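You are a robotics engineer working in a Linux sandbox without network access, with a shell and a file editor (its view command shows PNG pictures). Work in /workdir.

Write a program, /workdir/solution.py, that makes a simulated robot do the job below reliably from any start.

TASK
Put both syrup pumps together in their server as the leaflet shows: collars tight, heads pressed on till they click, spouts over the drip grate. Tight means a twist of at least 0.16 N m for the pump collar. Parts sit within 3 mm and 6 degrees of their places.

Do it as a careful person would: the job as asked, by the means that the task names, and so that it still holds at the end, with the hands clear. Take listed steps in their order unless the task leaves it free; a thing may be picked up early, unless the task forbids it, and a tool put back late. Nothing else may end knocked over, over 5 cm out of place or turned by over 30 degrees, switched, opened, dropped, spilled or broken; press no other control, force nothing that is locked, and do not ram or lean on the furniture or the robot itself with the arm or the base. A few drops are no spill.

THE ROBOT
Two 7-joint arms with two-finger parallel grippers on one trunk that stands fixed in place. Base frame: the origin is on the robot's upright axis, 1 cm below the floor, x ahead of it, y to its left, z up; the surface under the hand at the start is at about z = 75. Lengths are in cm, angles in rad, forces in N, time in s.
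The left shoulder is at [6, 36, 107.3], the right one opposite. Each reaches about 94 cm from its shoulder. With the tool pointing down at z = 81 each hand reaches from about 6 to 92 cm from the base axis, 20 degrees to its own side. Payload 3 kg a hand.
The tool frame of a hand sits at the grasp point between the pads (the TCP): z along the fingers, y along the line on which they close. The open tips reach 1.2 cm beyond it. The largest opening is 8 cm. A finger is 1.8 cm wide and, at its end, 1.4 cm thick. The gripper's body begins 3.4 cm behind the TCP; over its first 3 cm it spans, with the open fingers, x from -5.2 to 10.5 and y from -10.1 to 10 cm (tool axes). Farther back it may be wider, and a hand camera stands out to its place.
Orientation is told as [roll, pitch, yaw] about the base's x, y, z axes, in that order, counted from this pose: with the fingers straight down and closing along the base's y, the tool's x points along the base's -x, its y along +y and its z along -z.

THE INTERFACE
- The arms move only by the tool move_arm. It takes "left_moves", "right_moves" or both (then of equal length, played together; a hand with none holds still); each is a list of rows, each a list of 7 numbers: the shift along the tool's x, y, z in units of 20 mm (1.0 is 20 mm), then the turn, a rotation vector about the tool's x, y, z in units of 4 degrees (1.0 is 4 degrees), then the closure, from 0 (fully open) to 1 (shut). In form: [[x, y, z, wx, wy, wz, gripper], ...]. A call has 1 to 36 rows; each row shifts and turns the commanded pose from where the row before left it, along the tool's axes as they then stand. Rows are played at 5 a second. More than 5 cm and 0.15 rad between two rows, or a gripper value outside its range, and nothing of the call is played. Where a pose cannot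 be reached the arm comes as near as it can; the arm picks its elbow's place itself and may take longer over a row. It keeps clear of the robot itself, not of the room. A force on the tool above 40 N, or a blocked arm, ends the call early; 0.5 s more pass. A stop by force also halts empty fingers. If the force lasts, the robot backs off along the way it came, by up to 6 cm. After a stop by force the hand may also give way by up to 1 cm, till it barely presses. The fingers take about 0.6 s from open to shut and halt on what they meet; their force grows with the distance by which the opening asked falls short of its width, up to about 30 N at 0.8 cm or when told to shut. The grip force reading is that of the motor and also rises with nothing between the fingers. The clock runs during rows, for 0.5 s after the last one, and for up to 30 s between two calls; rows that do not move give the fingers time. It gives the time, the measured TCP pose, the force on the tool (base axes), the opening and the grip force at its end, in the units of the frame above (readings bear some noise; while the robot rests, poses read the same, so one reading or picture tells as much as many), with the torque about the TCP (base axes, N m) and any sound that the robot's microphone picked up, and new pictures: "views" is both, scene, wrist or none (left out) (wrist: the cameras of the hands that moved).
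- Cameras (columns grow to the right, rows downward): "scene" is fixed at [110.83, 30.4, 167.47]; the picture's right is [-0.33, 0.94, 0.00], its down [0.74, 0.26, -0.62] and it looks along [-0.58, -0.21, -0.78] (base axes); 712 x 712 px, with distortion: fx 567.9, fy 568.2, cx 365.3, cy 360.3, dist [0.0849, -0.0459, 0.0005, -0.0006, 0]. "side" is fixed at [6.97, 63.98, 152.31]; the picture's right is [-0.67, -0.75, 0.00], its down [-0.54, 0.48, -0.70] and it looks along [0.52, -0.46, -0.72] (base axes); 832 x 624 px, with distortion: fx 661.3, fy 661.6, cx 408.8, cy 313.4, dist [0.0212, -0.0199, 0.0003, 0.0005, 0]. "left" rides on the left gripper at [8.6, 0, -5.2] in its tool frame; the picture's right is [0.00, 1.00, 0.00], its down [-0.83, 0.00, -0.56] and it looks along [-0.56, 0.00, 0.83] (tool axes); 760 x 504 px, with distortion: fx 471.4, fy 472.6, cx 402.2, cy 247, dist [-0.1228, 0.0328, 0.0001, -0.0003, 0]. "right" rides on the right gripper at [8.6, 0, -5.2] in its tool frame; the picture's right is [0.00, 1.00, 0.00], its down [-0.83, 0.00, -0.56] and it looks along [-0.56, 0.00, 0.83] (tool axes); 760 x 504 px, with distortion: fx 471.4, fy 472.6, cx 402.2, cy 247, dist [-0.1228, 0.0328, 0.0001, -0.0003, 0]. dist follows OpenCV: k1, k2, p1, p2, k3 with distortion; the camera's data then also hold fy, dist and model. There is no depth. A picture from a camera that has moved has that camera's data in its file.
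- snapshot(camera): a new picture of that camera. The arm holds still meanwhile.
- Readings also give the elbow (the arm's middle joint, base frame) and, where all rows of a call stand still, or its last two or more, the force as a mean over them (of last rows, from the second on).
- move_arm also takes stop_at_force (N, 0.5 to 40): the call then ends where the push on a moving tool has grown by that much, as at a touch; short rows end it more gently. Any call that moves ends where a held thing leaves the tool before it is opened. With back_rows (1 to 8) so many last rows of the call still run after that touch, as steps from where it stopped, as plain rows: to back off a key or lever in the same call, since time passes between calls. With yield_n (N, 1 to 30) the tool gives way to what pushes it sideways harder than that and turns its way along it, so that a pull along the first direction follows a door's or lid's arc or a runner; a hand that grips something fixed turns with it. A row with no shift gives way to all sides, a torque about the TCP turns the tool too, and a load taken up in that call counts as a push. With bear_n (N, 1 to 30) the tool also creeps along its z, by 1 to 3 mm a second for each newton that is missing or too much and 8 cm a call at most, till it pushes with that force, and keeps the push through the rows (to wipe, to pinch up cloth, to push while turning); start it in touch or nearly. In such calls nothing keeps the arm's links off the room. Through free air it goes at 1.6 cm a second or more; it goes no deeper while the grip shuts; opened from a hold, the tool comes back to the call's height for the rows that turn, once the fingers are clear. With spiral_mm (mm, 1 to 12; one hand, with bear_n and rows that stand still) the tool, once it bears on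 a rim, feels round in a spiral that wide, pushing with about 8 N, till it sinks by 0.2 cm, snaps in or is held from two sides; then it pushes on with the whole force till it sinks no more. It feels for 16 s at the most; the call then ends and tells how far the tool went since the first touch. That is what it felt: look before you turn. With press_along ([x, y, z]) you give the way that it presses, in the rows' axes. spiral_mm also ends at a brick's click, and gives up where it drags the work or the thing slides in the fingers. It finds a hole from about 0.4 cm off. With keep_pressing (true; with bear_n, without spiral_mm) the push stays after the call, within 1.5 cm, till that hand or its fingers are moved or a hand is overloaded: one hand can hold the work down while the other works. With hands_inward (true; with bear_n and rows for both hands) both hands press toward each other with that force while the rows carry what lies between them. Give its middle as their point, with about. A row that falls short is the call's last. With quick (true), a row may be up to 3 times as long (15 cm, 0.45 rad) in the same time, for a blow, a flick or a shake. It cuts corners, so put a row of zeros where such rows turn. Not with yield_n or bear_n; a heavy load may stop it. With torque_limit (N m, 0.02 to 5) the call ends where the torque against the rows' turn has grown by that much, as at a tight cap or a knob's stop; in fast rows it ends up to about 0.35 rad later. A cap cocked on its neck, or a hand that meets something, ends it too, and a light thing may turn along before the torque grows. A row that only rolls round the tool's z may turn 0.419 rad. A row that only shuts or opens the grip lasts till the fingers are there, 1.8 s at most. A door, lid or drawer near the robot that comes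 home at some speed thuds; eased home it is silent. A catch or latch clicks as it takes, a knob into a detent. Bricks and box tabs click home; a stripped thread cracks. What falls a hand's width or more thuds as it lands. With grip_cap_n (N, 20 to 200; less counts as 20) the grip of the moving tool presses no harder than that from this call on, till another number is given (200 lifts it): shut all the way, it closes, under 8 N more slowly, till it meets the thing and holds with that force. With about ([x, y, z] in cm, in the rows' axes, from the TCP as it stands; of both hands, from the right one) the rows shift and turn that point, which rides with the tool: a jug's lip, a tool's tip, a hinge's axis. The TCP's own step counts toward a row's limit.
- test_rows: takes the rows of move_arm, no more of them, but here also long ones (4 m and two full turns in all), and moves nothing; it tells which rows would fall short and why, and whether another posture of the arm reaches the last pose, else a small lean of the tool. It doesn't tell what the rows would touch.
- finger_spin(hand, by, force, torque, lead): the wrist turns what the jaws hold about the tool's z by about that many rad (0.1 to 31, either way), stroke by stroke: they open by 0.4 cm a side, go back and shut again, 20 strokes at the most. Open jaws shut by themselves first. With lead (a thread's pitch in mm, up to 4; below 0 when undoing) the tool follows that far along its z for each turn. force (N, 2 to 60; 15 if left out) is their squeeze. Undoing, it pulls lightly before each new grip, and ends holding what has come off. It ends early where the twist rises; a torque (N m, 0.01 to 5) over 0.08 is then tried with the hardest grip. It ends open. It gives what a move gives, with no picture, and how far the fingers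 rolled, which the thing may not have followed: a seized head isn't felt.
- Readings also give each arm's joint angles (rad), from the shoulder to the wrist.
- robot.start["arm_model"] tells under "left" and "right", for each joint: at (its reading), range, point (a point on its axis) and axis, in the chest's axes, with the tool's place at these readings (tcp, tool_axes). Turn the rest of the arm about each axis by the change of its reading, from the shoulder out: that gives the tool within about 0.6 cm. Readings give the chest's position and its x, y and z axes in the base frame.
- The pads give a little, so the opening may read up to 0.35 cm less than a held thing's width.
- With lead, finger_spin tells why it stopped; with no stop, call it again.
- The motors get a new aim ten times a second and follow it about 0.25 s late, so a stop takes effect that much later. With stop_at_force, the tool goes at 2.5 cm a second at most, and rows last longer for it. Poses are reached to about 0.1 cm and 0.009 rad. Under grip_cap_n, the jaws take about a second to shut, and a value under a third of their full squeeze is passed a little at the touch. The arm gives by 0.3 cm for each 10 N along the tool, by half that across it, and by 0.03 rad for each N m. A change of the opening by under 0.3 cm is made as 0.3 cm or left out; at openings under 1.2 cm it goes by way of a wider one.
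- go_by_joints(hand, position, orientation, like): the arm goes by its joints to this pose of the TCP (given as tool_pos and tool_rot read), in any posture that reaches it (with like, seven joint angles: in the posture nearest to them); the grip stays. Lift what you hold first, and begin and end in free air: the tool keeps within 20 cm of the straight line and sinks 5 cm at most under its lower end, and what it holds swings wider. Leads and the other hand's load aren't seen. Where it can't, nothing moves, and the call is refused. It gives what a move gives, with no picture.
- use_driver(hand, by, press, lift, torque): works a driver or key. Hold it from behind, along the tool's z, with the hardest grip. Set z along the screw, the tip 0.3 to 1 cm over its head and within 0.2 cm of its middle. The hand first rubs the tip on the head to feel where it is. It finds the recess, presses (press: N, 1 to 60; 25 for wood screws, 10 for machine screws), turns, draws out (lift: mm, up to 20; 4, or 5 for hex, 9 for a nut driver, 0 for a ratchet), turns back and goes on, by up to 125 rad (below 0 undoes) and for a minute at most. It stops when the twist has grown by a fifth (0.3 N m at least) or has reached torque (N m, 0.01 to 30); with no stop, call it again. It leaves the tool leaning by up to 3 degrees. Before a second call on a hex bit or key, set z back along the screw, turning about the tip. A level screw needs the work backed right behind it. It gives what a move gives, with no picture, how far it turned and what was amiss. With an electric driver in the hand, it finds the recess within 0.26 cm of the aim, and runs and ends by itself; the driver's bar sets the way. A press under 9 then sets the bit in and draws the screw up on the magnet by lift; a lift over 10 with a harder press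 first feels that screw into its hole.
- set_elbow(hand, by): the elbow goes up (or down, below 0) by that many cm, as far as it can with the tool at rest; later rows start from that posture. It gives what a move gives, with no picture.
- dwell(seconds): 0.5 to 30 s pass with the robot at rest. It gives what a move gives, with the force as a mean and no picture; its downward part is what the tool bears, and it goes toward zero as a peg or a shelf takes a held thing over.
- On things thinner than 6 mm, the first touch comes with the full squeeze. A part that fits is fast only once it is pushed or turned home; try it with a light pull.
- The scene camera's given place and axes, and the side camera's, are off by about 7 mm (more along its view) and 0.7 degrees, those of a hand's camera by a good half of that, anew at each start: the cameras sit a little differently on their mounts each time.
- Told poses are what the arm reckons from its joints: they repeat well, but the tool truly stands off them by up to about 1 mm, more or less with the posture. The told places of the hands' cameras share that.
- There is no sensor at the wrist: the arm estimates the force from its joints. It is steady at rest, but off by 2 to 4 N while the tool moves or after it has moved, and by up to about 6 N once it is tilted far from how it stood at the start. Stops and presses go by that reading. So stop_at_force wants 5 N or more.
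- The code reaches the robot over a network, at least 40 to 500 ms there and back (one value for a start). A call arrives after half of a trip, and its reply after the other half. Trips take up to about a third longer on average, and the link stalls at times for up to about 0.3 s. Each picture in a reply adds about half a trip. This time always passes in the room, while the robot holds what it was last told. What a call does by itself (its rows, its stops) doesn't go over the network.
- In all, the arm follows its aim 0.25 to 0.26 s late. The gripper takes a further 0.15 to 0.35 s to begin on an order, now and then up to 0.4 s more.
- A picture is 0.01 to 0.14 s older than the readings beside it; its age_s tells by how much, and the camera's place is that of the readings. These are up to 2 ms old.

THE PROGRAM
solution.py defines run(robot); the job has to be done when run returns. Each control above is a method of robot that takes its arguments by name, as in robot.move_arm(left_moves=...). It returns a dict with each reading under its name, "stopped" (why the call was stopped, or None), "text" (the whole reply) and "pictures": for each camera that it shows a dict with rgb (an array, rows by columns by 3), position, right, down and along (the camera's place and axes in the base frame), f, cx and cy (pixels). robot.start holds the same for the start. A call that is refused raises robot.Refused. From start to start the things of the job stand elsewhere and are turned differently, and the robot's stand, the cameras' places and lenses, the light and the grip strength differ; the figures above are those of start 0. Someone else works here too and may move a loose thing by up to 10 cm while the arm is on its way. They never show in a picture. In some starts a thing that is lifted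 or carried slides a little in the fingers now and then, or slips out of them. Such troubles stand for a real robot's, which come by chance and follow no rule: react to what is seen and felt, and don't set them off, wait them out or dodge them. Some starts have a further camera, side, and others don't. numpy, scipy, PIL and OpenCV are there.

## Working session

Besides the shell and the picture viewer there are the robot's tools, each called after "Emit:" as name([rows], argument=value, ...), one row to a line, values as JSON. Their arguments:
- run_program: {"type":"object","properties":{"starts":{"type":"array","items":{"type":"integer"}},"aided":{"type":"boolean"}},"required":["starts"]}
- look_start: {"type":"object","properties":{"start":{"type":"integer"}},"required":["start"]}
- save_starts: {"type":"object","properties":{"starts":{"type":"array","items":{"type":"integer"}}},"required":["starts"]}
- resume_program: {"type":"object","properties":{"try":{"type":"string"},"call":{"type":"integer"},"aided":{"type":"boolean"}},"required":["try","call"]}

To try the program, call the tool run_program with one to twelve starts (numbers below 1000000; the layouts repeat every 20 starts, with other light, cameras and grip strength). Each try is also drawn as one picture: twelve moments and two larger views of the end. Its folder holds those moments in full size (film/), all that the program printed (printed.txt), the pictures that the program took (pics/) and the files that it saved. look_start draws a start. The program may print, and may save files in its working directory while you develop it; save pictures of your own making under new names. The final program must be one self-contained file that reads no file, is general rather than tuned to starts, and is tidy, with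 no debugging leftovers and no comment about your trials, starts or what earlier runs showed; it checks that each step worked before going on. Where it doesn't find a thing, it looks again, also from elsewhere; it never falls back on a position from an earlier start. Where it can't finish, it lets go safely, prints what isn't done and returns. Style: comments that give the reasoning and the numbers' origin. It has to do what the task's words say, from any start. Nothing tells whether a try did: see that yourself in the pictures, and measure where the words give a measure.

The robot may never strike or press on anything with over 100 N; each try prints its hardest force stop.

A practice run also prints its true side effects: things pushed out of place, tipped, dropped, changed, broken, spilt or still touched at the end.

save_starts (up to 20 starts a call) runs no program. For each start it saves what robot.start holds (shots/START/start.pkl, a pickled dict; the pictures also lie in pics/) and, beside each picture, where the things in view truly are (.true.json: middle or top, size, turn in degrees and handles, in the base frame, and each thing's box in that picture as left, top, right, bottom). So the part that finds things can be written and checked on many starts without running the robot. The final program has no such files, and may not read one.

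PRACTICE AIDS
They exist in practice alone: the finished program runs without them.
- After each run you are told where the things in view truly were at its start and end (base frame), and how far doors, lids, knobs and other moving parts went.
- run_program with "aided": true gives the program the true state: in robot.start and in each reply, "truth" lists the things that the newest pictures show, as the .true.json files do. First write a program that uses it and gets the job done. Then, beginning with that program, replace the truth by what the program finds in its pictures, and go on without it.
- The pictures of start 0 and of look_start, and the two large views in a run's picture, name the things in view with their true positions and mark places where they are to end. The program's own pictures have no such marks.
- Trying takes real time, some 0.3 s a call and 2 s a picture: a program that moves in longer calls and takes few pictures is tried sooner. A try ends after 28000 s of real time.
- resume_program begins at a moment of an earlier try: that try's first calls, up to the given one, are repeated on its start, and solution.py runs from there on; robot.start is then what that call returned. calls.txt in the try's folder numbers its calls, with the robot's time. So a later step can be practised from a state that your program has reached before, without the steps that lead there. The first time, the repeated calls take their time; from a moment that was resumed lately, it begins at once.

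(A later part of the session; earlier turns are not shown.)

```bash
cd /workdir && cat src/d_space.py src/e_arm.py src/f_bench.py
```

```text
# ---------------------------------------------------------------- free space

class HeightMap:
    """The tops of the known things. What lies above it can also be reached from straight above."""

    CELL = 0.2
    CORNER = np.array([-10.0, -100.0])
    CELLS = (700, 1000)

    def __init__(self, things, table, ceiling=None):
        self.table = table
        self.tops = np.full(self.CELLS, ceiling or -np.inf, np.float32)
        self.grown = {}
        for thing in things:
            outline = apply(thing.pose, lattice(*thing.bounds.T).reshape(-1, 3))
            (i0, j0), (i1, j1) = self.cell(outline.min(0)), self.cell(outline.max(0))
            cells = lattice(np.arange(i0, i1 + 1), np.arange(j0, j1 + 1)).reshape(-1, 2)
            sky = np.c_[self.CORNER + cells * self.CELL, np.full(len(cells), 200.0)]
            depth = cast([thing], sky, np.tile(-Z, (len(cells), 1)))[0]
            self.tops[tuple(cells.T)] = np.maximum(self.tops[tuple(cells.T)], 200 - depth)

    def cell(self, points):
        index = np.rint((points[..., :2] - self.CORNER) / self.CELL).astype(int)
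        return tuple(np.clip(index[..., k], 0, self.CELLS[k] - 1) for k in (0, 1))

    def height(self, points, margin=0.0):
        """The highest top within `margin` of each point; -inf over the bare table."""
        if margin not in self.grown:
            size = 2 * round(margin / self.CELL) + 1
            disc = cv2.getStructuringElement(cv2.MORPH_ELLIPSE, (size, size))
            self.grown[margin] = cv2.dilate(self.tops, disc)
        return self.grown[margin][self.cell(points)]

    def lift_needed(self, clouds, margin):
        """How far each cloud of points has to rise to keep `margin` from every thing."""
        return (self.height(clouds, margin) + margin - clouds[..., 2]).max(-1)

    def is_clear(self, clouds, margin):
        return self.lift_needed(clouds, margin).max() <= 0

    def clearance(self, clouds, over_table):
        """The room that each cloud has, in steps up to 2.4 cm; -1 where it meets something."""
        room = np.full(len(clouds), -1.0)
        alive = np.flatnonzero(clouds[..., 2].min(-1) > self.table + over_table)
        for margin in (0.0, 0.2, 0.4, 0.8, 1.4, 2.4):
            alive = alive[self.lift_needed(clouds[alive], margin) <= 0]
            room[alive] = margin
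        return room


# ---------------------------------------------------------------------- arms

class Chain:
    """An arm's joints, from the robot's own arm model."""

    def __init__(self, start, hand):
        model = start["arm_model"][hand]
        chest = shift(*start["chest position"])
        chest[:3, :3] = np.transpose(start["chest axes"])
        self.at, self.range = np.array(model["at"]), np.array(model["range"])
        self.points = apply(chest, np.array(model["point"]))
        self.axes = unit(np.array(model["axis"]) @ chest[:3, :3].T)
        tool = shift(*model["tcp"])
        tool[:3, :3] = np.transpose(model["tool_axes"])
        self.tool = chest @ tool
        self.shoulder = self.points[0]
        # The two arms are mirror images: their joints count the other way round.
        self.sense = np.sign(self.axes[0, 2])
        self.barred = []  # postures that the robot would not take

    def forward(self, joints):
        """Tool poses, and each joint's point and axis, for a stack of postures."""
        frame = np.tile(np.eye(4), (len(joints), 1, 1))
        link, points, axes = frame.copy(), [], []
        for point, axis, angle in zip(self.points, self.axes, (joints - self.at).T):
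            points.append(frame[:, :3, :3] @ point + frame[:, :3, 3])
            axes.append(frame[:, :3, :3] @ axis)
            link[:, :3, :3] = Rotation.from_rotvec(np.outer(angle, axis)).as_matrix()
            link[:, :3, 3] = point - link[:, :3, :3] @ point
            frame = frame @ link
        return frame @ self.tool, np.stack(points, 1), np.stack(axes, 1)

    def polar(self, poses):
        """Radius and bearing from the shoulder, height, swing (2) and twist of each pose.

        The twist is counted on the branch that the last joint can take, so that a straight
        line in these figures never winds that joint through its stop.
        """
        offset = poses[:, :3, 3] - self.shoulder
        bearing = np.arctan2(offset[:, 1], offset[:, 0])
        along = poses[:, :3, 2]
        swing = unit(np.cross(-Z, along)) * np.arccos(np.clip(-along[:, 2:], -1, 1))
        heading = Rotation.from_rotvec(-swing).apply(-poses[:, :3, 0])
        centre = bearing - self.sense * self.range[6].mean()
        twist = centre + wrap(np.arctan2(heading[:, 1], heading[:, 0]) - centre)
        return np.c_[norm(offset[:, :2]), bearing, poses[:, 2, 3], swing[:, :2], twist]

    def from_polar(self, figures):
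        radius, bearing, height, swing_x, swing_y, twist = figures.T
        poses = np.tile(np.eye(4), (len(figures), 1, 1))
        poses[:, :3, :3] = (Rotation.from_rotvec(np.c_[swing_x, swing_y, 0 * twist])
                            * Rotation.from_rotvec(np.outer(twist, Z))).as_matrix()
        poses[:, :3, 3] = np.c_[self.shoulder[0] + radius * np.cos(bearing),
                                self.shoulder[1] + radius * np.sin(bearing), height]
        return poses @ FINGERS_DOWN

    def solve(self, poses):
        """Elbow-up postures for the poses, and the angle each keeps from its nearest limit."""
        goal = self.polar(poses)
        joints = np.tile([0, 0.1, 0, 2.0, 0, 1.04, 0], (len(poses), 1))
        joints[:, 0] = self.sense * goal[:, 1]
        joints[:, 6] = self.sense * (goal[:, 1] - goal[:, 5])
        begin = self.polar(self.forward(joints)[0])
        begin[:, 5] = goal[:, 5]
        for share in (0.2, 0.4, 0.6, 0.8, 1, 1, 1, 1):
            aim = self.from_polar(begin + share * (goal - begin))
            tool, points, axes = self.forward(joints)
            # Lengths are taken in units of 30 cm, so that they weigh like angles.
            error = np.c_[(aim - tool)[:, :3, 3] / 30, rotation_vector(aim @ inverse(tool))]
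            rates = np.concatenate([np.cross(axes, tool[:, None, :3, 3] - points) / 30, axes], 2)
            rates[:, 2] = 0  # the upper arm's roll stays at zero: the elbow points up
            normal = rates @ rates.transpose(0, 2, 1) + 1e-3 * np.eye(7)
            joints += np.linalg.solve(normal, rates @ error[..., None])[..., 0].clip(-0.6, 0.6)
        slack = np.minimum(joints - self.range[:, 0], self.range[:, 1] - joints).min(1)
        # The arm is straight at an elbow reading of 0.47, and the wrist at a reading of 0.
        slack = np.minimum(slack, np.minimum(joints[:, 3] - 0.55, joints[:, 5] - 0.05))
        # The robot keeps a hand 9 cm from the axis of its own shoulder and 15 cm from the other's,
        # and the wrist 31 cm from the other shoulder's joint.
        hand = apply(poses, hand_skin(6))[..., :2]
        near = [norm(hand - self.shoulder[:2] * (1, mirror)).min(1) < room
                for mirror, room in ((1, 9), (-1, 15))]
        near.append(norm(points[:, 5] - self.points[1] * (1, -1, 1)) < 31)
        near += [abs(joints - barred).max(1) < 0.3 for barred in self.barred]
        slack = np.where(np.any(near, 0), np.minimum(slack, 0), slack)
        return joints, np.where(norm(error) < 0.01, slack, -1.0)

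    def forearm(self, joints):
        """Points on the underside of wrist joint and forearm, whose plate bulges to one side."""
        _, points, axes = self.forward(joints)
        wrist, back = points[:, 5], unit(points[:, 3] - points[:, 5])
        bulge = axes[:, 5] * self.sense * 7.0
        centres = np.stack([wrist, wrist + bulge, wrist + back * 9, wrist + back * 9 + bulge,
                            wrist + back * 18], 1)
        shell = Ball(np.eye(4), (6.5,) * 3, WHITE).skin(3.3)
        return (centres[:, :, None] + shell[shell[:, 2] <= 0]).reshape(len(joints), -1, 3)


@cache
def hand_skin(step):
    return np.vstack([skin(HAND[:-1], step), skin(HAND[-1:], 2 * step)])


# The force reading is off by up to 4 N in motion, so a touch has to be firmer than that.
TOUCH = 7


class Arm:
    """One arm: its readings, the pose it was last told, its camera and what it holds."""

    def __init__(self, robot, hand, readings):
        self.robot, self.hand, self.readings = robot, hand, readings
        self.side = 1 if hand == "left" else -1
        self.chain = Chain(readings, hand)
        self.camera = Camera(self.picture(), self.pose)
        self.aim = self.pose
        self.opening = min(self.gap, 8.0)
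        self.load = None  # the held part, with its pose in the tool's frame
        self.heard = ""

    def reading(self, name):
        return np.array(self.readings[f"{self.hand}_{name}"], float)

    @property
    def pose(self):
        spin = Rotation.from_euler("xyz", self.reading("tool_rot")).as_rotvec()
        return shift(*self.reading("tool_pos")) @ turn(spin) @ FINGERS_DOWN

    @property
    def gap(self):
        return float(self.reading("finger_gap"))

    def twist_about(self, point):
        """The torque on the tool about the vertical through the point, in N m."""
        lever = (self.pose[:3, 3] - point) / 100
        return (self.reading("ft_torque") + np.cross(lever, self.reading("force")))[2]

    def picture(self):
        return self.robot.snapshot(camera=self.hand)["pictures"][self.hand]

    def view(self):
        # A picture is up to 0.14 s older than its pose, so the arm has to come to rest first.
        self.command(self.robot.dwell, self.aim, seconds=0.6)
        return View(self.picture(), self.camera, self.gap, self.load)

    def spans(self, width):
        """The pads give, so the opening reads up to 0.35 cm less than a held part's width."""
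        return -0.45 < self.gap - width < 0.3

    @property
    def has_lost_load(self):
        return self.load and not self.spans(width_of(self.load.kind, self.load.pose))

    def command(self, control, aim, **arguments):
        """Makes one call that should end at the aim; returns why it didn't, or None."""
        try:
            reply = control(**arguments)
        except self.robot.Refused as refusal:
            return f"the robot refused ({refusal})"
        self.readings.update(reply)
        self.heard += str(reply.get("heard") or "")
        # Under its largest loads the arm gives by 1 cm and 0.03 rad.
        short = norm((aim - self.pose)[:3, 3]) > 1.2 or angle_between(aim, self.pose) > 0.04
        trouble = reply["stopped"] or ("the arm fell short" if short else None)
        self.aim = self.pose if trouble else aim
        if self.has_lost_load:
            raise Failed(f"the {self.load.kind} is no longer between the fingers")
        return trouble

    def play(self, poses, **options):
        """Runs through the poses; returns why the arm stopped early, or None."""
        for first in range(0, len(poses), 36):
            chunk = poses[first:first + 36]
            steps = inverse(np.array([self.aim, *chunk[:-1]])) @ np.array(chunk)
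            rows = np.c_[steps[:, :3, 3] / 2, np.degrees(rotation_vector(steps)) / 4,
                         np.full(len(steps), 1 - self.opening / 8)]
            options[f"{self.hand}_moves"] = rows.tolist()
            if trouble := self.command(self.robot.move_arm, chunk[-1], **options):
                return trouble
        return None

    def follow(self, poses):
        """Runs through poses in free air. A posture that the arm misses is not planned again."""
        if trouble := self.play(poses):
            self.chain.barred.append(self.chain.solve(poses[-1][None])[0][0])
            raise Stuck(trouble)

    def move(self, goal, step=3.0):
        self.aim = self.pose
        self.follow(straight(self.aim, goal, step))

    def feel(self, goal, step=0.2, force=TOUCH):
        """Goes toward the goal until it meets something; returns the way that is left.

        The stop acts 0.25 s late: at 0.2 cm a row that is 0.25 cm, or 8 N more. The force
        reading can jump by itself, so only a stop that comes again on the spot is a touch.
        """
        onward, left = unit((goal - self.aim)[:3, 3]), np.inf
        while True:
            stopped = self.play(straight(self.aim, goal, step), stop_at_force=force)
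            before, left = left, (goal - self.pose)[:3, 3] @ onward
            if stopped:  # the robot's own aim then stays on the line, however the tool has given way
                self.aim = shift(*-onward * left) @ goal
            if not stopped or left < 0.2 or left > before - 0.3:
                return left

    def bear_down(self, force, **options):
        """Presses straight down for 5 s, then eases off."""
        down = (-self.aim[2, :3]).tolist()
        self.play([self.aim] * 25, bear_n=force, press_along=down, **options)
        if self.reading("force")[2] > TOUCH:
            self.play([self.aim] * 5, bear_n=4, press_along=down)
        self.aim = self.pose

    def set_opening(self, opening, **options):
        self.opening = opening
        self.play([self.aim] * 2, **options)

    def let_go(self):
        self.load = None
        self.set_opening(min(self.gap + SPARE_OPENING, 8.0))

    def body(self, poses):
        """Coarse points on hand, fingers and load."""
        points = [hand_skin(1.8), skin(fingers(max(self.gap, self.opening)), 0.9)]
        if self.load:
            points.append(apply(self.load.pose, skin(self.load.solids, 1.8)))
        return apply(poses, np.vstack(points))

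    def plan_swing(self, goal, space):
        """The lowest clear way by the joints from above here to above the goal:
        the lift at the start and the postures at both ends."""
        lifts = np.arange(0.0, 40, 2)
        ends = []
        for pose, least in ((self.aim, -0.1), (goal, 0)):
            poses = np.array([raised(pose, lift) for lift in lifts])
            joints, slack = self.chain.solve(poses)
            usable = (slack > least) & (space.lift_needed(self.body(poses), 2.4) <= 0)
            ends.append(list(zip(lifts[usable], joints[usable])))
        for (lift, first), (_, last) in sorted(itertools.product(*ends),
                                               key=lambda pair: pair[0][0] + pair[1][0]):
            joints = np.linspace(first, last, 3 + int(abs(last - first).max() / 0.05))
            if (space.is_clear(self.body(self.chain.forward(joints)[0]), 2.0)
                    and space.is_clear(self.chain.forearm(joints), 0.4)):
                return lift, first, last
        raise Failed("the arm finds no clear way")

    def swing(self, first, last):
        """From one posture to the next. Near the other arm go_by_joints refuses ways that rows
        can still take."""
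        count = 2 + int(abs(last - first).max() / 0.03)
        poses = self.chain.forward(np.linspace(first, last, count))[0]
        angles = Rotation.from_matrix((poses[-1] @ FINGERS_DOWN)[:3, :3]).as_euler("xyz")
        if self.command(self.robot.go_by_joints, poses[-1], hand=self.hand, like=last.tolist(),
                        position=poses[-1, :3, 3].tolist(), orientation=angles.tolist()):
            nearest = norm((poses - self.aim).reshape(count, -1)).argmin()
            self.follow(straight(self.aim, poses[nearest], 3) + [*poses[nearest:]])

    def travel(self, goal, space):
        """Straight up, across and straight down. The way across goes by the joints, because
        over long rows the elbow drifts into postures that run into the joints' limits."""
        lift, first, last = self.plan_swing(goal, space)
        if lift:
            self.move(raised(self.aim, lift))
        # Steps of 1 rad at most keep the tool within the 20 cm that go_by_joints allows.
        postures = np.linspace(first, last, 2 + int(abs(last - first)[:4].max()))
        for pair in itertools.pairwise(postures):
            self.swing(*pair)
        if norm((goal - self.aim)[:3, 3]) > 0.5:
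            self.move(goal)


# ------------------------------------------------------- getting about, looking

def looking(target, distance, yaw, lean, sight=Z):
    """The tool's pose that has the target this far from its camera, along this line of sight."""
    camera = tool_pose((0, 0, 0), yaw, lean) @ CAMERA
    return tool_pose(target - apply(camera, unit(sight) * distance)[0], yaw, lean)


def lean_of(poses):
    return np.arccos(np.clip(-poses[..., 2, 2], -1, 1))


# Camera place, yaw and lean for the left hand; the right hand mirrors them. Together they
# show every spot within reach from at least three sides.
SURVEY = (((58, 60, 116), -1.57, 0), ((56, 38, 122), -1.57, 0.6), ((56, 10, 122), -1.57, 0.6),
          ((30, 8, 118), -1.2, 0.45), ((28, 32, 118), -0.25, 0.15), ((55, 26, 118), 0, 0),
          ((48, 2, 116), 1.3, 0))
YAWS = np.arange(24) * np.pi / 12
# The share of its edges that a thing has to show to count as seen; the bare table gives 0.1.
SEEN = 0.26


class Bench:
    """The robot at its table: moves one arm at a time and keeps the scene up to date."""

    def __init__(self, robot):
        readings = dict(robot.start)
        self.arms = [Arm(robot, hand, readings) for hand in ("left", "right")]
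        self.scene = Scene()
        self.parked = set()
        self.doubted = set()  # things that were not seen where the scene has them
        self.cleared = set()  # and those that were then found just there

    def space(self, *ignored, ceiling=None):
        """The height map of all things but the ignored ones."""
        things = self.scene.without(*ignored, *self.scene.all("floor"))
        return HeightMap(things, self.scene.table, ceiling)

    @property
    def ceiling(self):
        """The height that the hands travel over: that of the tallest part, since any of them
        may have been moved. Until the large things are found it is that of the leaflet."""
        if "leaflet" in self.scene.missing() or not self.scene.all("server"):
            return self.scene.table + 27
        return max(apply(thing.pose, thing.bounds)[:, 2].max()
                   for thing in self.scene.all("server", *PARTS))

    def cross(self, arm, goal):
        try:
            arm.travel(goal, self.space(ceiling=self.ceiling))
        except Stuck:  # it may still get away lower down, over just what stands there
            arm.travel(goal, self.space())

    def park(self, arm):
        if arm not in self.parked:
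            self.cross(arm, tool_pose((22, 72 * arm.side, 112), 0.4 * arm.side))
            self.parked.add(arm)

    def travel(self, arm, goal):
        for other in self.arms:
            if other is not arm:
                self.park(other)
        self.parked.discard(arm)
        self.cross(arm, goal)

    def rate(self, arm, poses, opening, space, hanging=FINGER_TIP):
        """How much room joints, hand and fingers have in each pose, from 0 to 3; -inf where the
        hand, with something `hanging` that far below it, can't come down to it from above."""
        above = poses.copy()
        above[:, 2, 3] = np.maximum(poses[:, 2, 3], self.ceiling + hanging + 5)
        joints, slack = arm.chain.solve(poses)
        for higher in (above, (poses + above) / 2):
            slack = np.minimum(slack, arm.chain.solve(higher)[1])
        openings, index = np.unique(opening * np.ones(len(poses)), return_inverse=True)
        jaws = np.array([skin(fingers(gap), 0.45) for gap in openings])
        scores, reached = np.full(len(poses), -np.inf), np.flatnonzero(slack > 0.06)
        for first in range(0, len(reached), 50):  # few at a time, to spare memory
            some = reached[first:first + 50]
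            hand = np.minimum(space.clearance(apply(poses[some], hand_skin(0.9)), 0.6),
                              space.clearance(arm.chain.forearm(joints[some]), 0.6))
            tips = space.clearance(apply(poses[some], jaws[index[some]]), 0.1)
            room = np.minimum([slack[some] / 0.4, hand / 1.4, tips / 0.8], 1).sum(0)
            scores[some] = np.where((hand >= 0.4) & (tips >= 0), room, -np.inf)
        return scores

    def look(self, arm):
        """Takes a picture and makes sure that nothing in it has left its place."""
        view = arm.view()
        self.doubt(*set(self.scene.vanished(view)) - self.cleared)
        return view

    def doubt(self, *things):
        if things:
            self.doubted |= {self.scene.server if thing.fitted else thing for thing in things}
            raise Failed(f"the {things[0].kind} is not seen where it was")

    def face(self, arms, thing, distance, used_eyes=()):
        """Brings a camera to where it sees the thing freely and from a new side; returns the arm."""
        target = thing.middle
        # A held part hides the picture's middle, but not its upper left.
        sight = np.array([-0.55, -0.2, 1]) if any(arm.load for arm in arms) else Z
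        poses = np.array([looking(target, distance + extra, yaw, lean, sight) for extra in (0, 8)
                          for lean in (0, 0.3, 0.6, -0.3) for yaw in YAWS])
        eyes = (poses @ CAMERA)[:, :3, 3]
        points = apply(thing.pose, Search.template(Thing(thing.kind, UPRIGHT))[0][:20])
        sights = (points - eyes[:, None]).reshape(-1, 3)
        depth = cast(self.scene.without(*self.scene.with_contents(thing)),
                     np.repeat(eyes, len(points), 0), unit(sights))[0]
        merit = (4 * (depth > norm(sights)).reshape(len(eyes), -1).mean(1)
                 - 0.5 * lean_of(poses) - 0.02 * norm(eyes - target))
        for eye in used_eyes:
            merit += 3 * np.minimum(norm(unit(eyes - target) - unit(eye - target)), 0.75)
        space, options = self.space(ceiling=self.ceiling), []
        for arm in arms:
            joints, slack = arm.chain.solve(poses)
            usable = (slack > 0.1) & (space.lift_needed(arm.body(poses), 2.4) <= 0)
            usable &= space.lift_needed(arm.chain.forearm(joints), 2.4) <= 0
            if arm.load:  # should it slip, it is to land on the table
                usable &= self.scene.inside_border(poses[:, :3, 3]) > 3
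            way = abs(joints - arm.reading("joint angles")).max(1)
            scores = merit + 3 * np.minimum(slack, 0.3) - 0.2 * way
            options += [(scores[k], arm, poses[k]) for k in np.flatnonzero(usable)]
        if not options:
            raise Failed(f"no camera can be brought to the {thing.kind}")
        _, arm, pose = max(options, key=lambda option: option[0])
        self.travel(arm, pose)
        return arm

    def look_around(self, arms, thing, distance, count):
        views = []
        for _ in range(count):
            arms = [self.face(arms, thing, distance, [view.eye for view in views])]
            views.append(arms[0].view())
        return views

    def survey(self, offset=0):
        """Pictures of the whole table, from places moved by the offset."""
        views = []
        for arm in self.arms:
            for eye, yaw, lean in SURVEY:
                eye = (eye + offset * np.array([1, -1, -0.5])) * (1, arm.side, 1)
                self.travel(arm, looking(eye, 0, (yaw + offset / 20) * arm.side, lean))
                views.append(arm.view())
        return views

    def find_everything(self):
        views = self.survey()
        self.scene.calibrate(views)
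        for offset in (4, -4):
            if set(self.scene.missing()) & {"server", *PARTS}:
                self.scene.find_missing(self.survey(offset))
        for kind in set(self.scene.missing()) & {"server", *PARTS}:
            raise Failed(f"a {kind} is nowhere to be seen")
```

```bash
cd /workdir && cat src/g_handling.py
```

```text
# ------------------------------------------------------------------- handling

@dataclass
class Part:
    """How a kind of part is handled. Heights are those of its underside over the table."""
    width: float  # between the pads
    tips: float  # from its underside up to the fingertips
    hover: float  # where it is lined up, about 1 cm over the first thing it will meet
    release: float  # where it is let go
    short: float  # how far short of that it may stop and still be safe to let go
    seat: float  # where it ends


BORE_BOTTOM, NECK_TOP, STEM_TOP = 3.75, 13.35, 18.55
PARTS = {
    "grate": Part(5.6, 0.4, 4.0, 1.45, 0.9, RECESS_FLOOR),
    # It is held by its neck and hangs by its lid on the server's top.
    "barrel": Part(3.4, 10.1, SERVER_TOP + 1.2, 1.75, 0.35, 1.75),
    # Ball and spring are let go with the fingertips 1 cm over the neck and slide down the bore.
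    "ball": Part(1.6, 0.2, NECK_TOP + 1.2, NECK_TOP + 0.6, 0.4, 3.0),
    "spring": Part(2.24, 2.7, NECK_TOP + 0.9, NECK_TOP - 1.6, 0.8, 5.2),
    "plunger": Part(1.4, 6.6, NECK_TOP + 0.9, 9.75, 2.8, 9.75),
    # The collar is let go on the stem just before the stem's top would meet the palm.
    "collar": Part(4.6, 0.4, STEM_TOP + 0.9, 14.0, 2.0, 11.7),
    "head": Part(3.4, 0.6, STEM_TOP + 0.9, 17.1, 0.8, 17.1),
}
# The fingers open this much wider than a part: four times the cameras' error on each side.
SPARE_OPENING = 1.3
# Flat pads fix a part only across themselves. It may sit about as it was taken, have slid along
# them, or have tilted too: the reach and the freedom of the fit for each case, where y is the
# line on which the jaws close, and z the part's axis.
IN_THE_HAND = ((0.3, (0.05, 0.1, 0.05, 0, 0, 0.1)), (1.2, (0.5, 0.1, 0.5, 0, 0, 0.1)),
               (1.2, (0.5, 0.1, 0.5, 0, 0.1, 0.1)))
# These have the same outline either way up, and for the spring either way will do.
END_FOR_END = {kind: lying(kind, np.pi) for kind in ("spring", "collar")}
LEANS = (0, 0.2, -0.2, 0.4, -0.4, 0.6, -0.6, 0.8, -0.8)
# A grip this far off a part's axis takes it lying down with the camera still clear of the table.
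STEEPEST = 1.15
# An upturned collar is first laid on its side. Held like this, about its middle, that quarter turn
# keeps the hand's back 0.6 cm over the table at its start, and the camera at its end.
TIPPING_GRIP = tool_pose((0.5, 0, 1.25), 0, 0.95)


@cache
def grips(kind):
    """The tool's poses in the frame of the upright part."""
    spots = {"grate": [(x, yaw) for x in (-8, 0, 8) for yaw in (0, np.pi)],
             # The spout has to pass between the fingers.
             "head": [(0, yaw) for yaw in YAWS if abs(np.sin(yaw)) > 0.8],
             }.get(kind, [(0, yaw) for yaw in YAWS])
    return np.array([tool_pose((x, 0, PARTS[kind].tips + tip_depth(lean)), yaw, lean)
                     for lean in (*LEANS, STEEPEST) for x, yaw in spots])


def tip_depth(lean):
    """How far the lowest corner of a 1.8 cm wide fingertip lies under the tool's point."""
    return FINGER_TIP * np.cos(lean) + 0.9 * abs(np.sin(lean))


def width_of(kind, holds):
    """The width between the pads, for poses of the part in the tool's frame."""
    length = Thing(kind, UPRIGHT).bounds[1, 2]
    return np.where(abs(holds[..., 1, 2]) > 0.7, length, PARTS[kind].width)


def is_level(poses):
    """Whether the jaws close level and the hand comes from above, as it has to near the table."""
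    return (abs(poses[..., 2, 1]) < 0.05) & (lean_of(poses) < 1)


def off_ground(poses, ground):
    """The tool's poses, raised where the fingertips would come within 2 mm of the ground."""
    poses = poses.copy()
    poses[..., 2, 3] = np.maximum(poses[..., 2, 3], ground + 0.2 + tip_depth(lean_of(poses)))
    return poses


def spun(pose, kind):
    """The pose in all the turns about its own axis in which the part looks the same."""
    period = RESTS[kind][0][1] or YAWS[1]
    return np.array([pose @ turn(Z * yaw) for yaw in np.arange(0, 2 * np.pi - 1e-6, period)])


class Handling(Bench):
    """Picking parts up, lining them up and putting them down."""

    def pick_poses(self, part):
        """The tool's poses that take the part as it rests, with level jaws clear of the ground."""
        poses = part.pose @ grips(part.kind)
        if part.kind in END_FOR_END:
            poses = np.vstack([poses, part.pose @ END_FOR_END[part.kind] @ grips(part.kind)])
        if part.kind == "collar" and part.pose[2, 2] < -0.9:
            poses = np.vstack([poses, spun(shift(*part.middle), "collar") @ TIPPING_GRIP])
        if part.lies:
            # Good only for laying it somewhere else: across its middle, and a spring also
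            # across an end or by its two ends.
            axis = part.pose[:3, 2]
            ways = [(0, 0)] + [(1.2, 0), (-1.2, 0), (0, np.pi / 2)] * (part.kind == "spring")
            poses = np.vstack([poses, [
                tool_pose(part.middle + axis * along, np.arctan2(*axis[1::-1]) + yaw + back, lean)
                for (along, yaw), back, lean in itertools.product(ways, (0, np.pi), LEANS)]])
        poses = off_ground(poses[is_level(poses)], self.scene.ground(part.middle))
        itself = HeightMap([part], self.scene.table)
        return poses[itself.lift_needed(apply(poses, hand_skin(0.9)), 0.8) <= 0]

    @staticmethod
    def holds_for(part, picks):
        """The part's pose in the tool for each pick; a spring's free end is to go down."""
        holds = inverse(picks) @ part.pose
        if part.kind == "spring":
            holds[holds[:, 2, 2] > 0] @= END_FOR_END["spring"]
        if part.kind == "collar":  # it is round, so it can be tipped about any line of the jaws
            holds = np.array([hold @ turn(Z * np.arctan2(*hold[1, 1::-1])) for hold in holds])
        return holds

    def rate_grips(self, arm, kind, poses, holds, space):
        opening, hanging = width_of(kind, holds) + SPARE_OPENING, PARTS[kind].tips + FINGER_TIP
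        return self.rate(arm, poses, opening, space, hanging) - lean_of(poses)

    def rate_places(self, arm, kind, holds, targets, space):
        """The rating of the tool's pose for each hold (rows) and target (columns)."""
        poses = (targets[None] @ inverse(holds)[:, None]).reshape(-1, 4, 4)
        _, first, back = np.unique((poses + 1e-4).round(2).reshape(-1, 16) + 0.0, axis=0,
                                   return_index=True, return_inverse=True)
        scores = self.rate_grips(arm, kind, poses[first], holds[first // len(targets)], space)[back]
        # A part is left out of one arm's reach, or upturned, only where nothing else will do.
        remote, upturned = self.overreach(targets[:, :3, 3]).max(0) > 8, targets[:, 2, 2] < -0.9
        return scores.reshape(len(holds), len(targets)) - 3 * remote - 9 * upturned

    def plan(self, parts, targets, *ignored):
        """The best part, arm and grip to bring one of the parts to one of the targets, or None."""
        best, plan = -np.inf, None
        for part in parts:
            kind, space, picks = part.kind, self.space(part, *ignored), self.pick_poses(part)
            for arm in self.arms if len(picks) and len(targets) else ():
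                scores = self.rate_grips(arm, kind, picks, self.holds_for(part, picks), space)
                able = np.flatnonzero(np.isfinite(scores))
                if len(able) == 0:
                    continue
                holds = self.holds_for(part, picks[able])
                scores = scores[able] + self.rate_places(arm, kind, holds, targets, space).max(1)
                if kind == "head":  # a spout that points to the camera can be measured in the hand
                    scores -= 0.5 * holds[:, 0, 1]
                scores -= 0.1 * (arm in self.parked)
                if scores.max() > best:
                    best, plan = scores.max(), (part, arm, picks[able[scores.argmax()]])
        return plan

    def check_way_up(self, part, views):
        """Only the size of the opening tells a collar's two ends apart, and only from close by."""
        pose, support = part.pose, self.scene.support([part], views)
        part.pose = pose @ END_FOR_END[part.kind]
        if self.scene.support([part], views) > support:
            raise Failed(f"the {part.kind} lies the other way up")
        part.pose = pose

    def pick(self, part, arm, pose):
        """Looks at the part from the side and from just above the grip, then takes it."""
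        width = float(width_of(part.kind, inverse(pose) @ part.pose))
        opening = width + SPARE_OPENING
        self.face([arm], part, 26 + part.radius, [(raised(pose, 6) @ CAMERA)[:3, 3]])
        arm.set_opening(opening)
        views, planned = [], pose
        for _ in range(2):
            if views:
                self.travel(arm, raised(pose, 6))
            views.append(self.look(arm))
            before = part.pose
            self.scene.refine(part, views)
            if self.scene.support([part], views[-1:]) < SEEN / (2 if part.kind in FAINT else 1):
                self.doubt(part)
            pose = part.pose @ inverse(before) @ pose
        if part.kind == "collar":
            self.check_way_up(part, views)
        if norm((pose - planned)[:3, 3]) > 0.3 and np.isinf(
                self.rate(arm, pose[None], opening, self.space(part))[0]):
            raise Failed(f"seen from close by, the grip on the {part.kind} has too little room")
        arm.move(raised(pose, 4))
        if arm.feel(pose, 0.5) > 0.5:
            raise Failed(f"the hand met something on its way to the {part.kind}")
        arm.set_opening(0, grip_cap_n=200)
        if not arm.spans(width):
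            self.doubt(part)
        self.scene.things.remove(part)
        hold = self.holds_for(part, arm.pose[None])[0]
        # The jaws have drawn it to their middle.
        arm.load = Thing(part.kind, shift(y=-hold[1, 3]) @ hold)

    def overreach(self, points):
        """For each arm, how far the points lie beyond what it reaches with ease."""
        return np.maximum([norm((points - arm.chain.shoulder)[:, :2]) - 74 for arm in self.arms], 0)

    def free_spots(self, kind):
        """Poses on the bare table, away from other things: at four spots that both arms reach,
        and at the two roomiest that either does."""
        spots = lattice(np.arange(30.0, 80, 4), np.arange(-40.0, 44, 4), [self.scene.table])
        spots = spots.reshape(-1, 3)
        edges = np.vstack([apply(thing.pose, skin(thing.solids, 2))[:, :2]
                           for thing in self.scene.things if thing.kind != "floor"])
        room = np.minimum(norm(spots[:, None, :2] - edges).min(1), self.scene.inside_border(spots))
        # Round the server the hands need more room than elsewhere.
        room = np.minimum(room, norm(spots - self.scene.server.position) / 2 - 2)
        rests = np.array([turn(Z * yaw) @ shift(*-Thing(kind, rest).middle[:2]) @ rest
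                          for rest, _ in RESTS[kind] for yaw in YAWS])
        space, body, chosen = self.space(), skin(SHAPES[kind], 0.9), {}
        for count, merit in ((4, np.minimum(room, 13) - self.overreach(spots).max(0)),
                             (6, room - self.overreach(spots).min(0))):
            for spot in spots[np.argsort(-merit)]:
                if len(chosen) < count and all(norm(spot - other) > 7 for other in chosen):
                    bodies = apply(rests, body) + spot
                    free = (np.isinf(space.height(bodies, 1.4)).all(1)
                            & (self.scene.inside_border(bodies).min(1) > 2))
                    if free.any():
                        chosen[tuple(spot)] = shift(*spot) @ rests[free]
        if not chosen:
            raise Failed(f"the table has no free spot for the {kind}")
        poses = np.vstack(list(chosen.values()))
        # A lying part may roll a few cm when it is let go.
        laid = poses[(abs(poses[:, 2, 2]) < 0.9) & (self.scene.inside_border(poses[:, :3, 3]) > 11)]
        return np.vstack([poses[abs(poses[:, 2, 2]) > 0.9], laid, laid @ turn(Z * np.pi)])

    def stepping_stones(self, kind, targets):
        """The free spots from which the part can go on to one of the targets, if any are given.
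        Standing, it offers every grip; lying, it has to be taken by its top."""
        spots = self.free_spots(kind)
        if targets is None:
            return spots
        space, good = self.space(), spots[:, 2, 2] > 0.9
        picks = off_ground(spots[:, None] @ grips(kind), self.scene.table)
        index, grip = np.nonzero(is_level(picks) & ~good[:, None])
        holds = inverse(grips(kind)[grip])
        for arm in self.arms if len(index) else ():
            scores = (self.rate_grips(arm, kind, picks[index, grip], holds, space)
                      + self.rate_places(arm, kind, holds, targets, space).max(1))
            good[index[np.isfinite(scores)]] = True
        return spots[good]

    def carry(self, arm, targets, height):
        """Brings the held part to this height over the handiest target; returns its index."""
        scores = self.rate_places(arm, arm.load.kind, arm.load.pose[None], targets, self.space())[0]
        if np.isinf(scores.max()):
            raise Failed(f"the {arm.load.kind} can't be brought to its place in this grip")
        goals = targets @ inverse(arm.load.pose)
        index = np.argmax(scores - 0.05 * angle_between(arm.aim, goals))
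        self.travel(arm, raised(goals[index], height))
        return index

    def measure_load(self, arm, view):
        """Finds how the part sits in the fingers now, since it may have slid."""
        if arm.load.kind in FAINT:
            return  # from so near they show no outline at all, but they have room in the bore
        part, best = view.in_hand.pop(), SEEN
        across, axis, taken = view.tool[:3, 1], part.pose[:3, 2], part.pose
        # Steel that faces up mirrors the hand here, so it may have any colour.
        solids = [type(solid)(solid.frame, solid.half, ANYTHING, solid.side)
                  if solid.cap == STEEL else solid for solid in part.solids]
        for reach, freedom in IN_THE_HAND:
            guess = Thing(part.kind, taken, solids)
            support = self.scene.fit([guess], [view], reach, freedom,
                                     np.c_[np.cross(across, axis), across, axis])
            # One picture tells depth and tilt poorly, so a bolder guess has to fit clearly better.
            if support > best + 0.08 and norm(guess.position - taken[:3, 3]) < 2:
                best, part.pose = support, guess.pose
        view.in_hand.append(part)
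        arm.load.pose = inverse(view.tool) @ part.pose

    def put_down(self, arm, spots=None):
        """Stands the held part on a free spot of the table."""
        kind = arm.load.kind
        spots = self.free_spots(kind) if spots is None else spots
        target = spots[self.carry(arm, spots, 5)]
        self.measure_load(arm, arm.view())
        goal = target @ inverse(arm.load.pose)
        arm.move(raised(goal, 1.5))
        arm.feel(raised(goal, -0.2))
        self.scene.things.append(Thing(kind, target))
        arm.let_go()

    def move_aside(self, part, arm, pose, onward=None):
        spots = self.stepping_stones(part.kind, onward)  # while its own spot still counts as taken
        self.pick(part, arm, pose)
        self.put_down(arm, spots)

    def fetch(self, kind, targets):
        """Returns an arm that holds a part of this kind in a grip that suits the targets."""
        for arm in self.arms:
            if arm.load and arm.load.kind == kind:
                return arm
            if arm.load:
                self.put_down(arm)
        wanted = [part for part in self.scene.all(kind) if not part.fitted]
        if plan := self.with_room(partial(self.plan, wanted, targets), wanted):
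            self.pick(*plan)
            return plan[1]
        # No grip serves both ends of the way, so the part has to change hands or grips.
        for onward in (targets, None):
            planner = partial(self.plan, wanted, self.stepping_stones(kind, onward))
            if plan := self.with_room(planner, wanted):
                self.move_aside(*plan, onward)
                raise Failed(f"the {kind} was put down to be taken anew")
        raise Failed(f"no hand can get at the {kind}")

    def with_room(self, planner, needed=()):
        """What the planner finds once the loose parts in its way are moved aside, or None if
        that wouldn't help. The planner is called with the things that it may ignore."""
        loose = [part for part in self.scene.all(*PARTS) if not part.fitted and part not in needed]
        if plan := planner():
            return plan
        if not planner(*loose):
            return None
        for part in sorted(loose, key=lambda part: not part.lies):
            others = [other for other in loose if other is not part]
            if planner(*others):
                loose = others
        for part in loose:
            if plan := self.plan([part], self.free_spots(part.kind)):
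                self.move_aside(*plan)
        return planner()

    def seek(self, thing):
        """Finds a doubted thing again: near its old place, else on the whole table."""
        busy = [arm for arm in self.arms if arm.load]
        views = self.look_around(busy or self.arms, thing, 32 + thing.radius, 3)
        # It may have been moved by 10 cm, and a dropped part may roll a little farther.
        before = thing.position
        if self.scene.find_again(thing, views, before[:2], (16, 16)):
            if norm(thing.position - before) < 0.4:
                self.cleared.add(thing)
            return
        for arm in busy:
            self.put_down(arm)
        if not self.scene.find_again(thing, self.survey()):
            if thing.kind in ("server", *PARTS):
                raise Failed(f"the {thing.kind} is nowhere to be seen")
            self.scene.things.remove(thing)

    def recover(self):
        """After a failure: finds what was lost or moved. Where nothing was, the grip may be at
        fault, so a held part is put down to be taken anew."""
        for arm in self.arms:
            if arm.has_lost_load:
                lost = Thing(arm.load.kind, shift(*arm.pose[:2, 3], self.scene.table))
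                self.scene.things.append(lost)
                self.doubted.add(lost)
                arm.load = None
            if arm.load and not self.doubted:
                self.put_down(arm)
            if not arm.load and arm.opening == 0:
                arm.let_go()
        # Large things first, since small ones may stand on them or behind them.
        for thing in sorted(self.doubted, key=lambda thing: -thing.radius):
            self.seek(thing)
            self.doubted.remove(thing)
```

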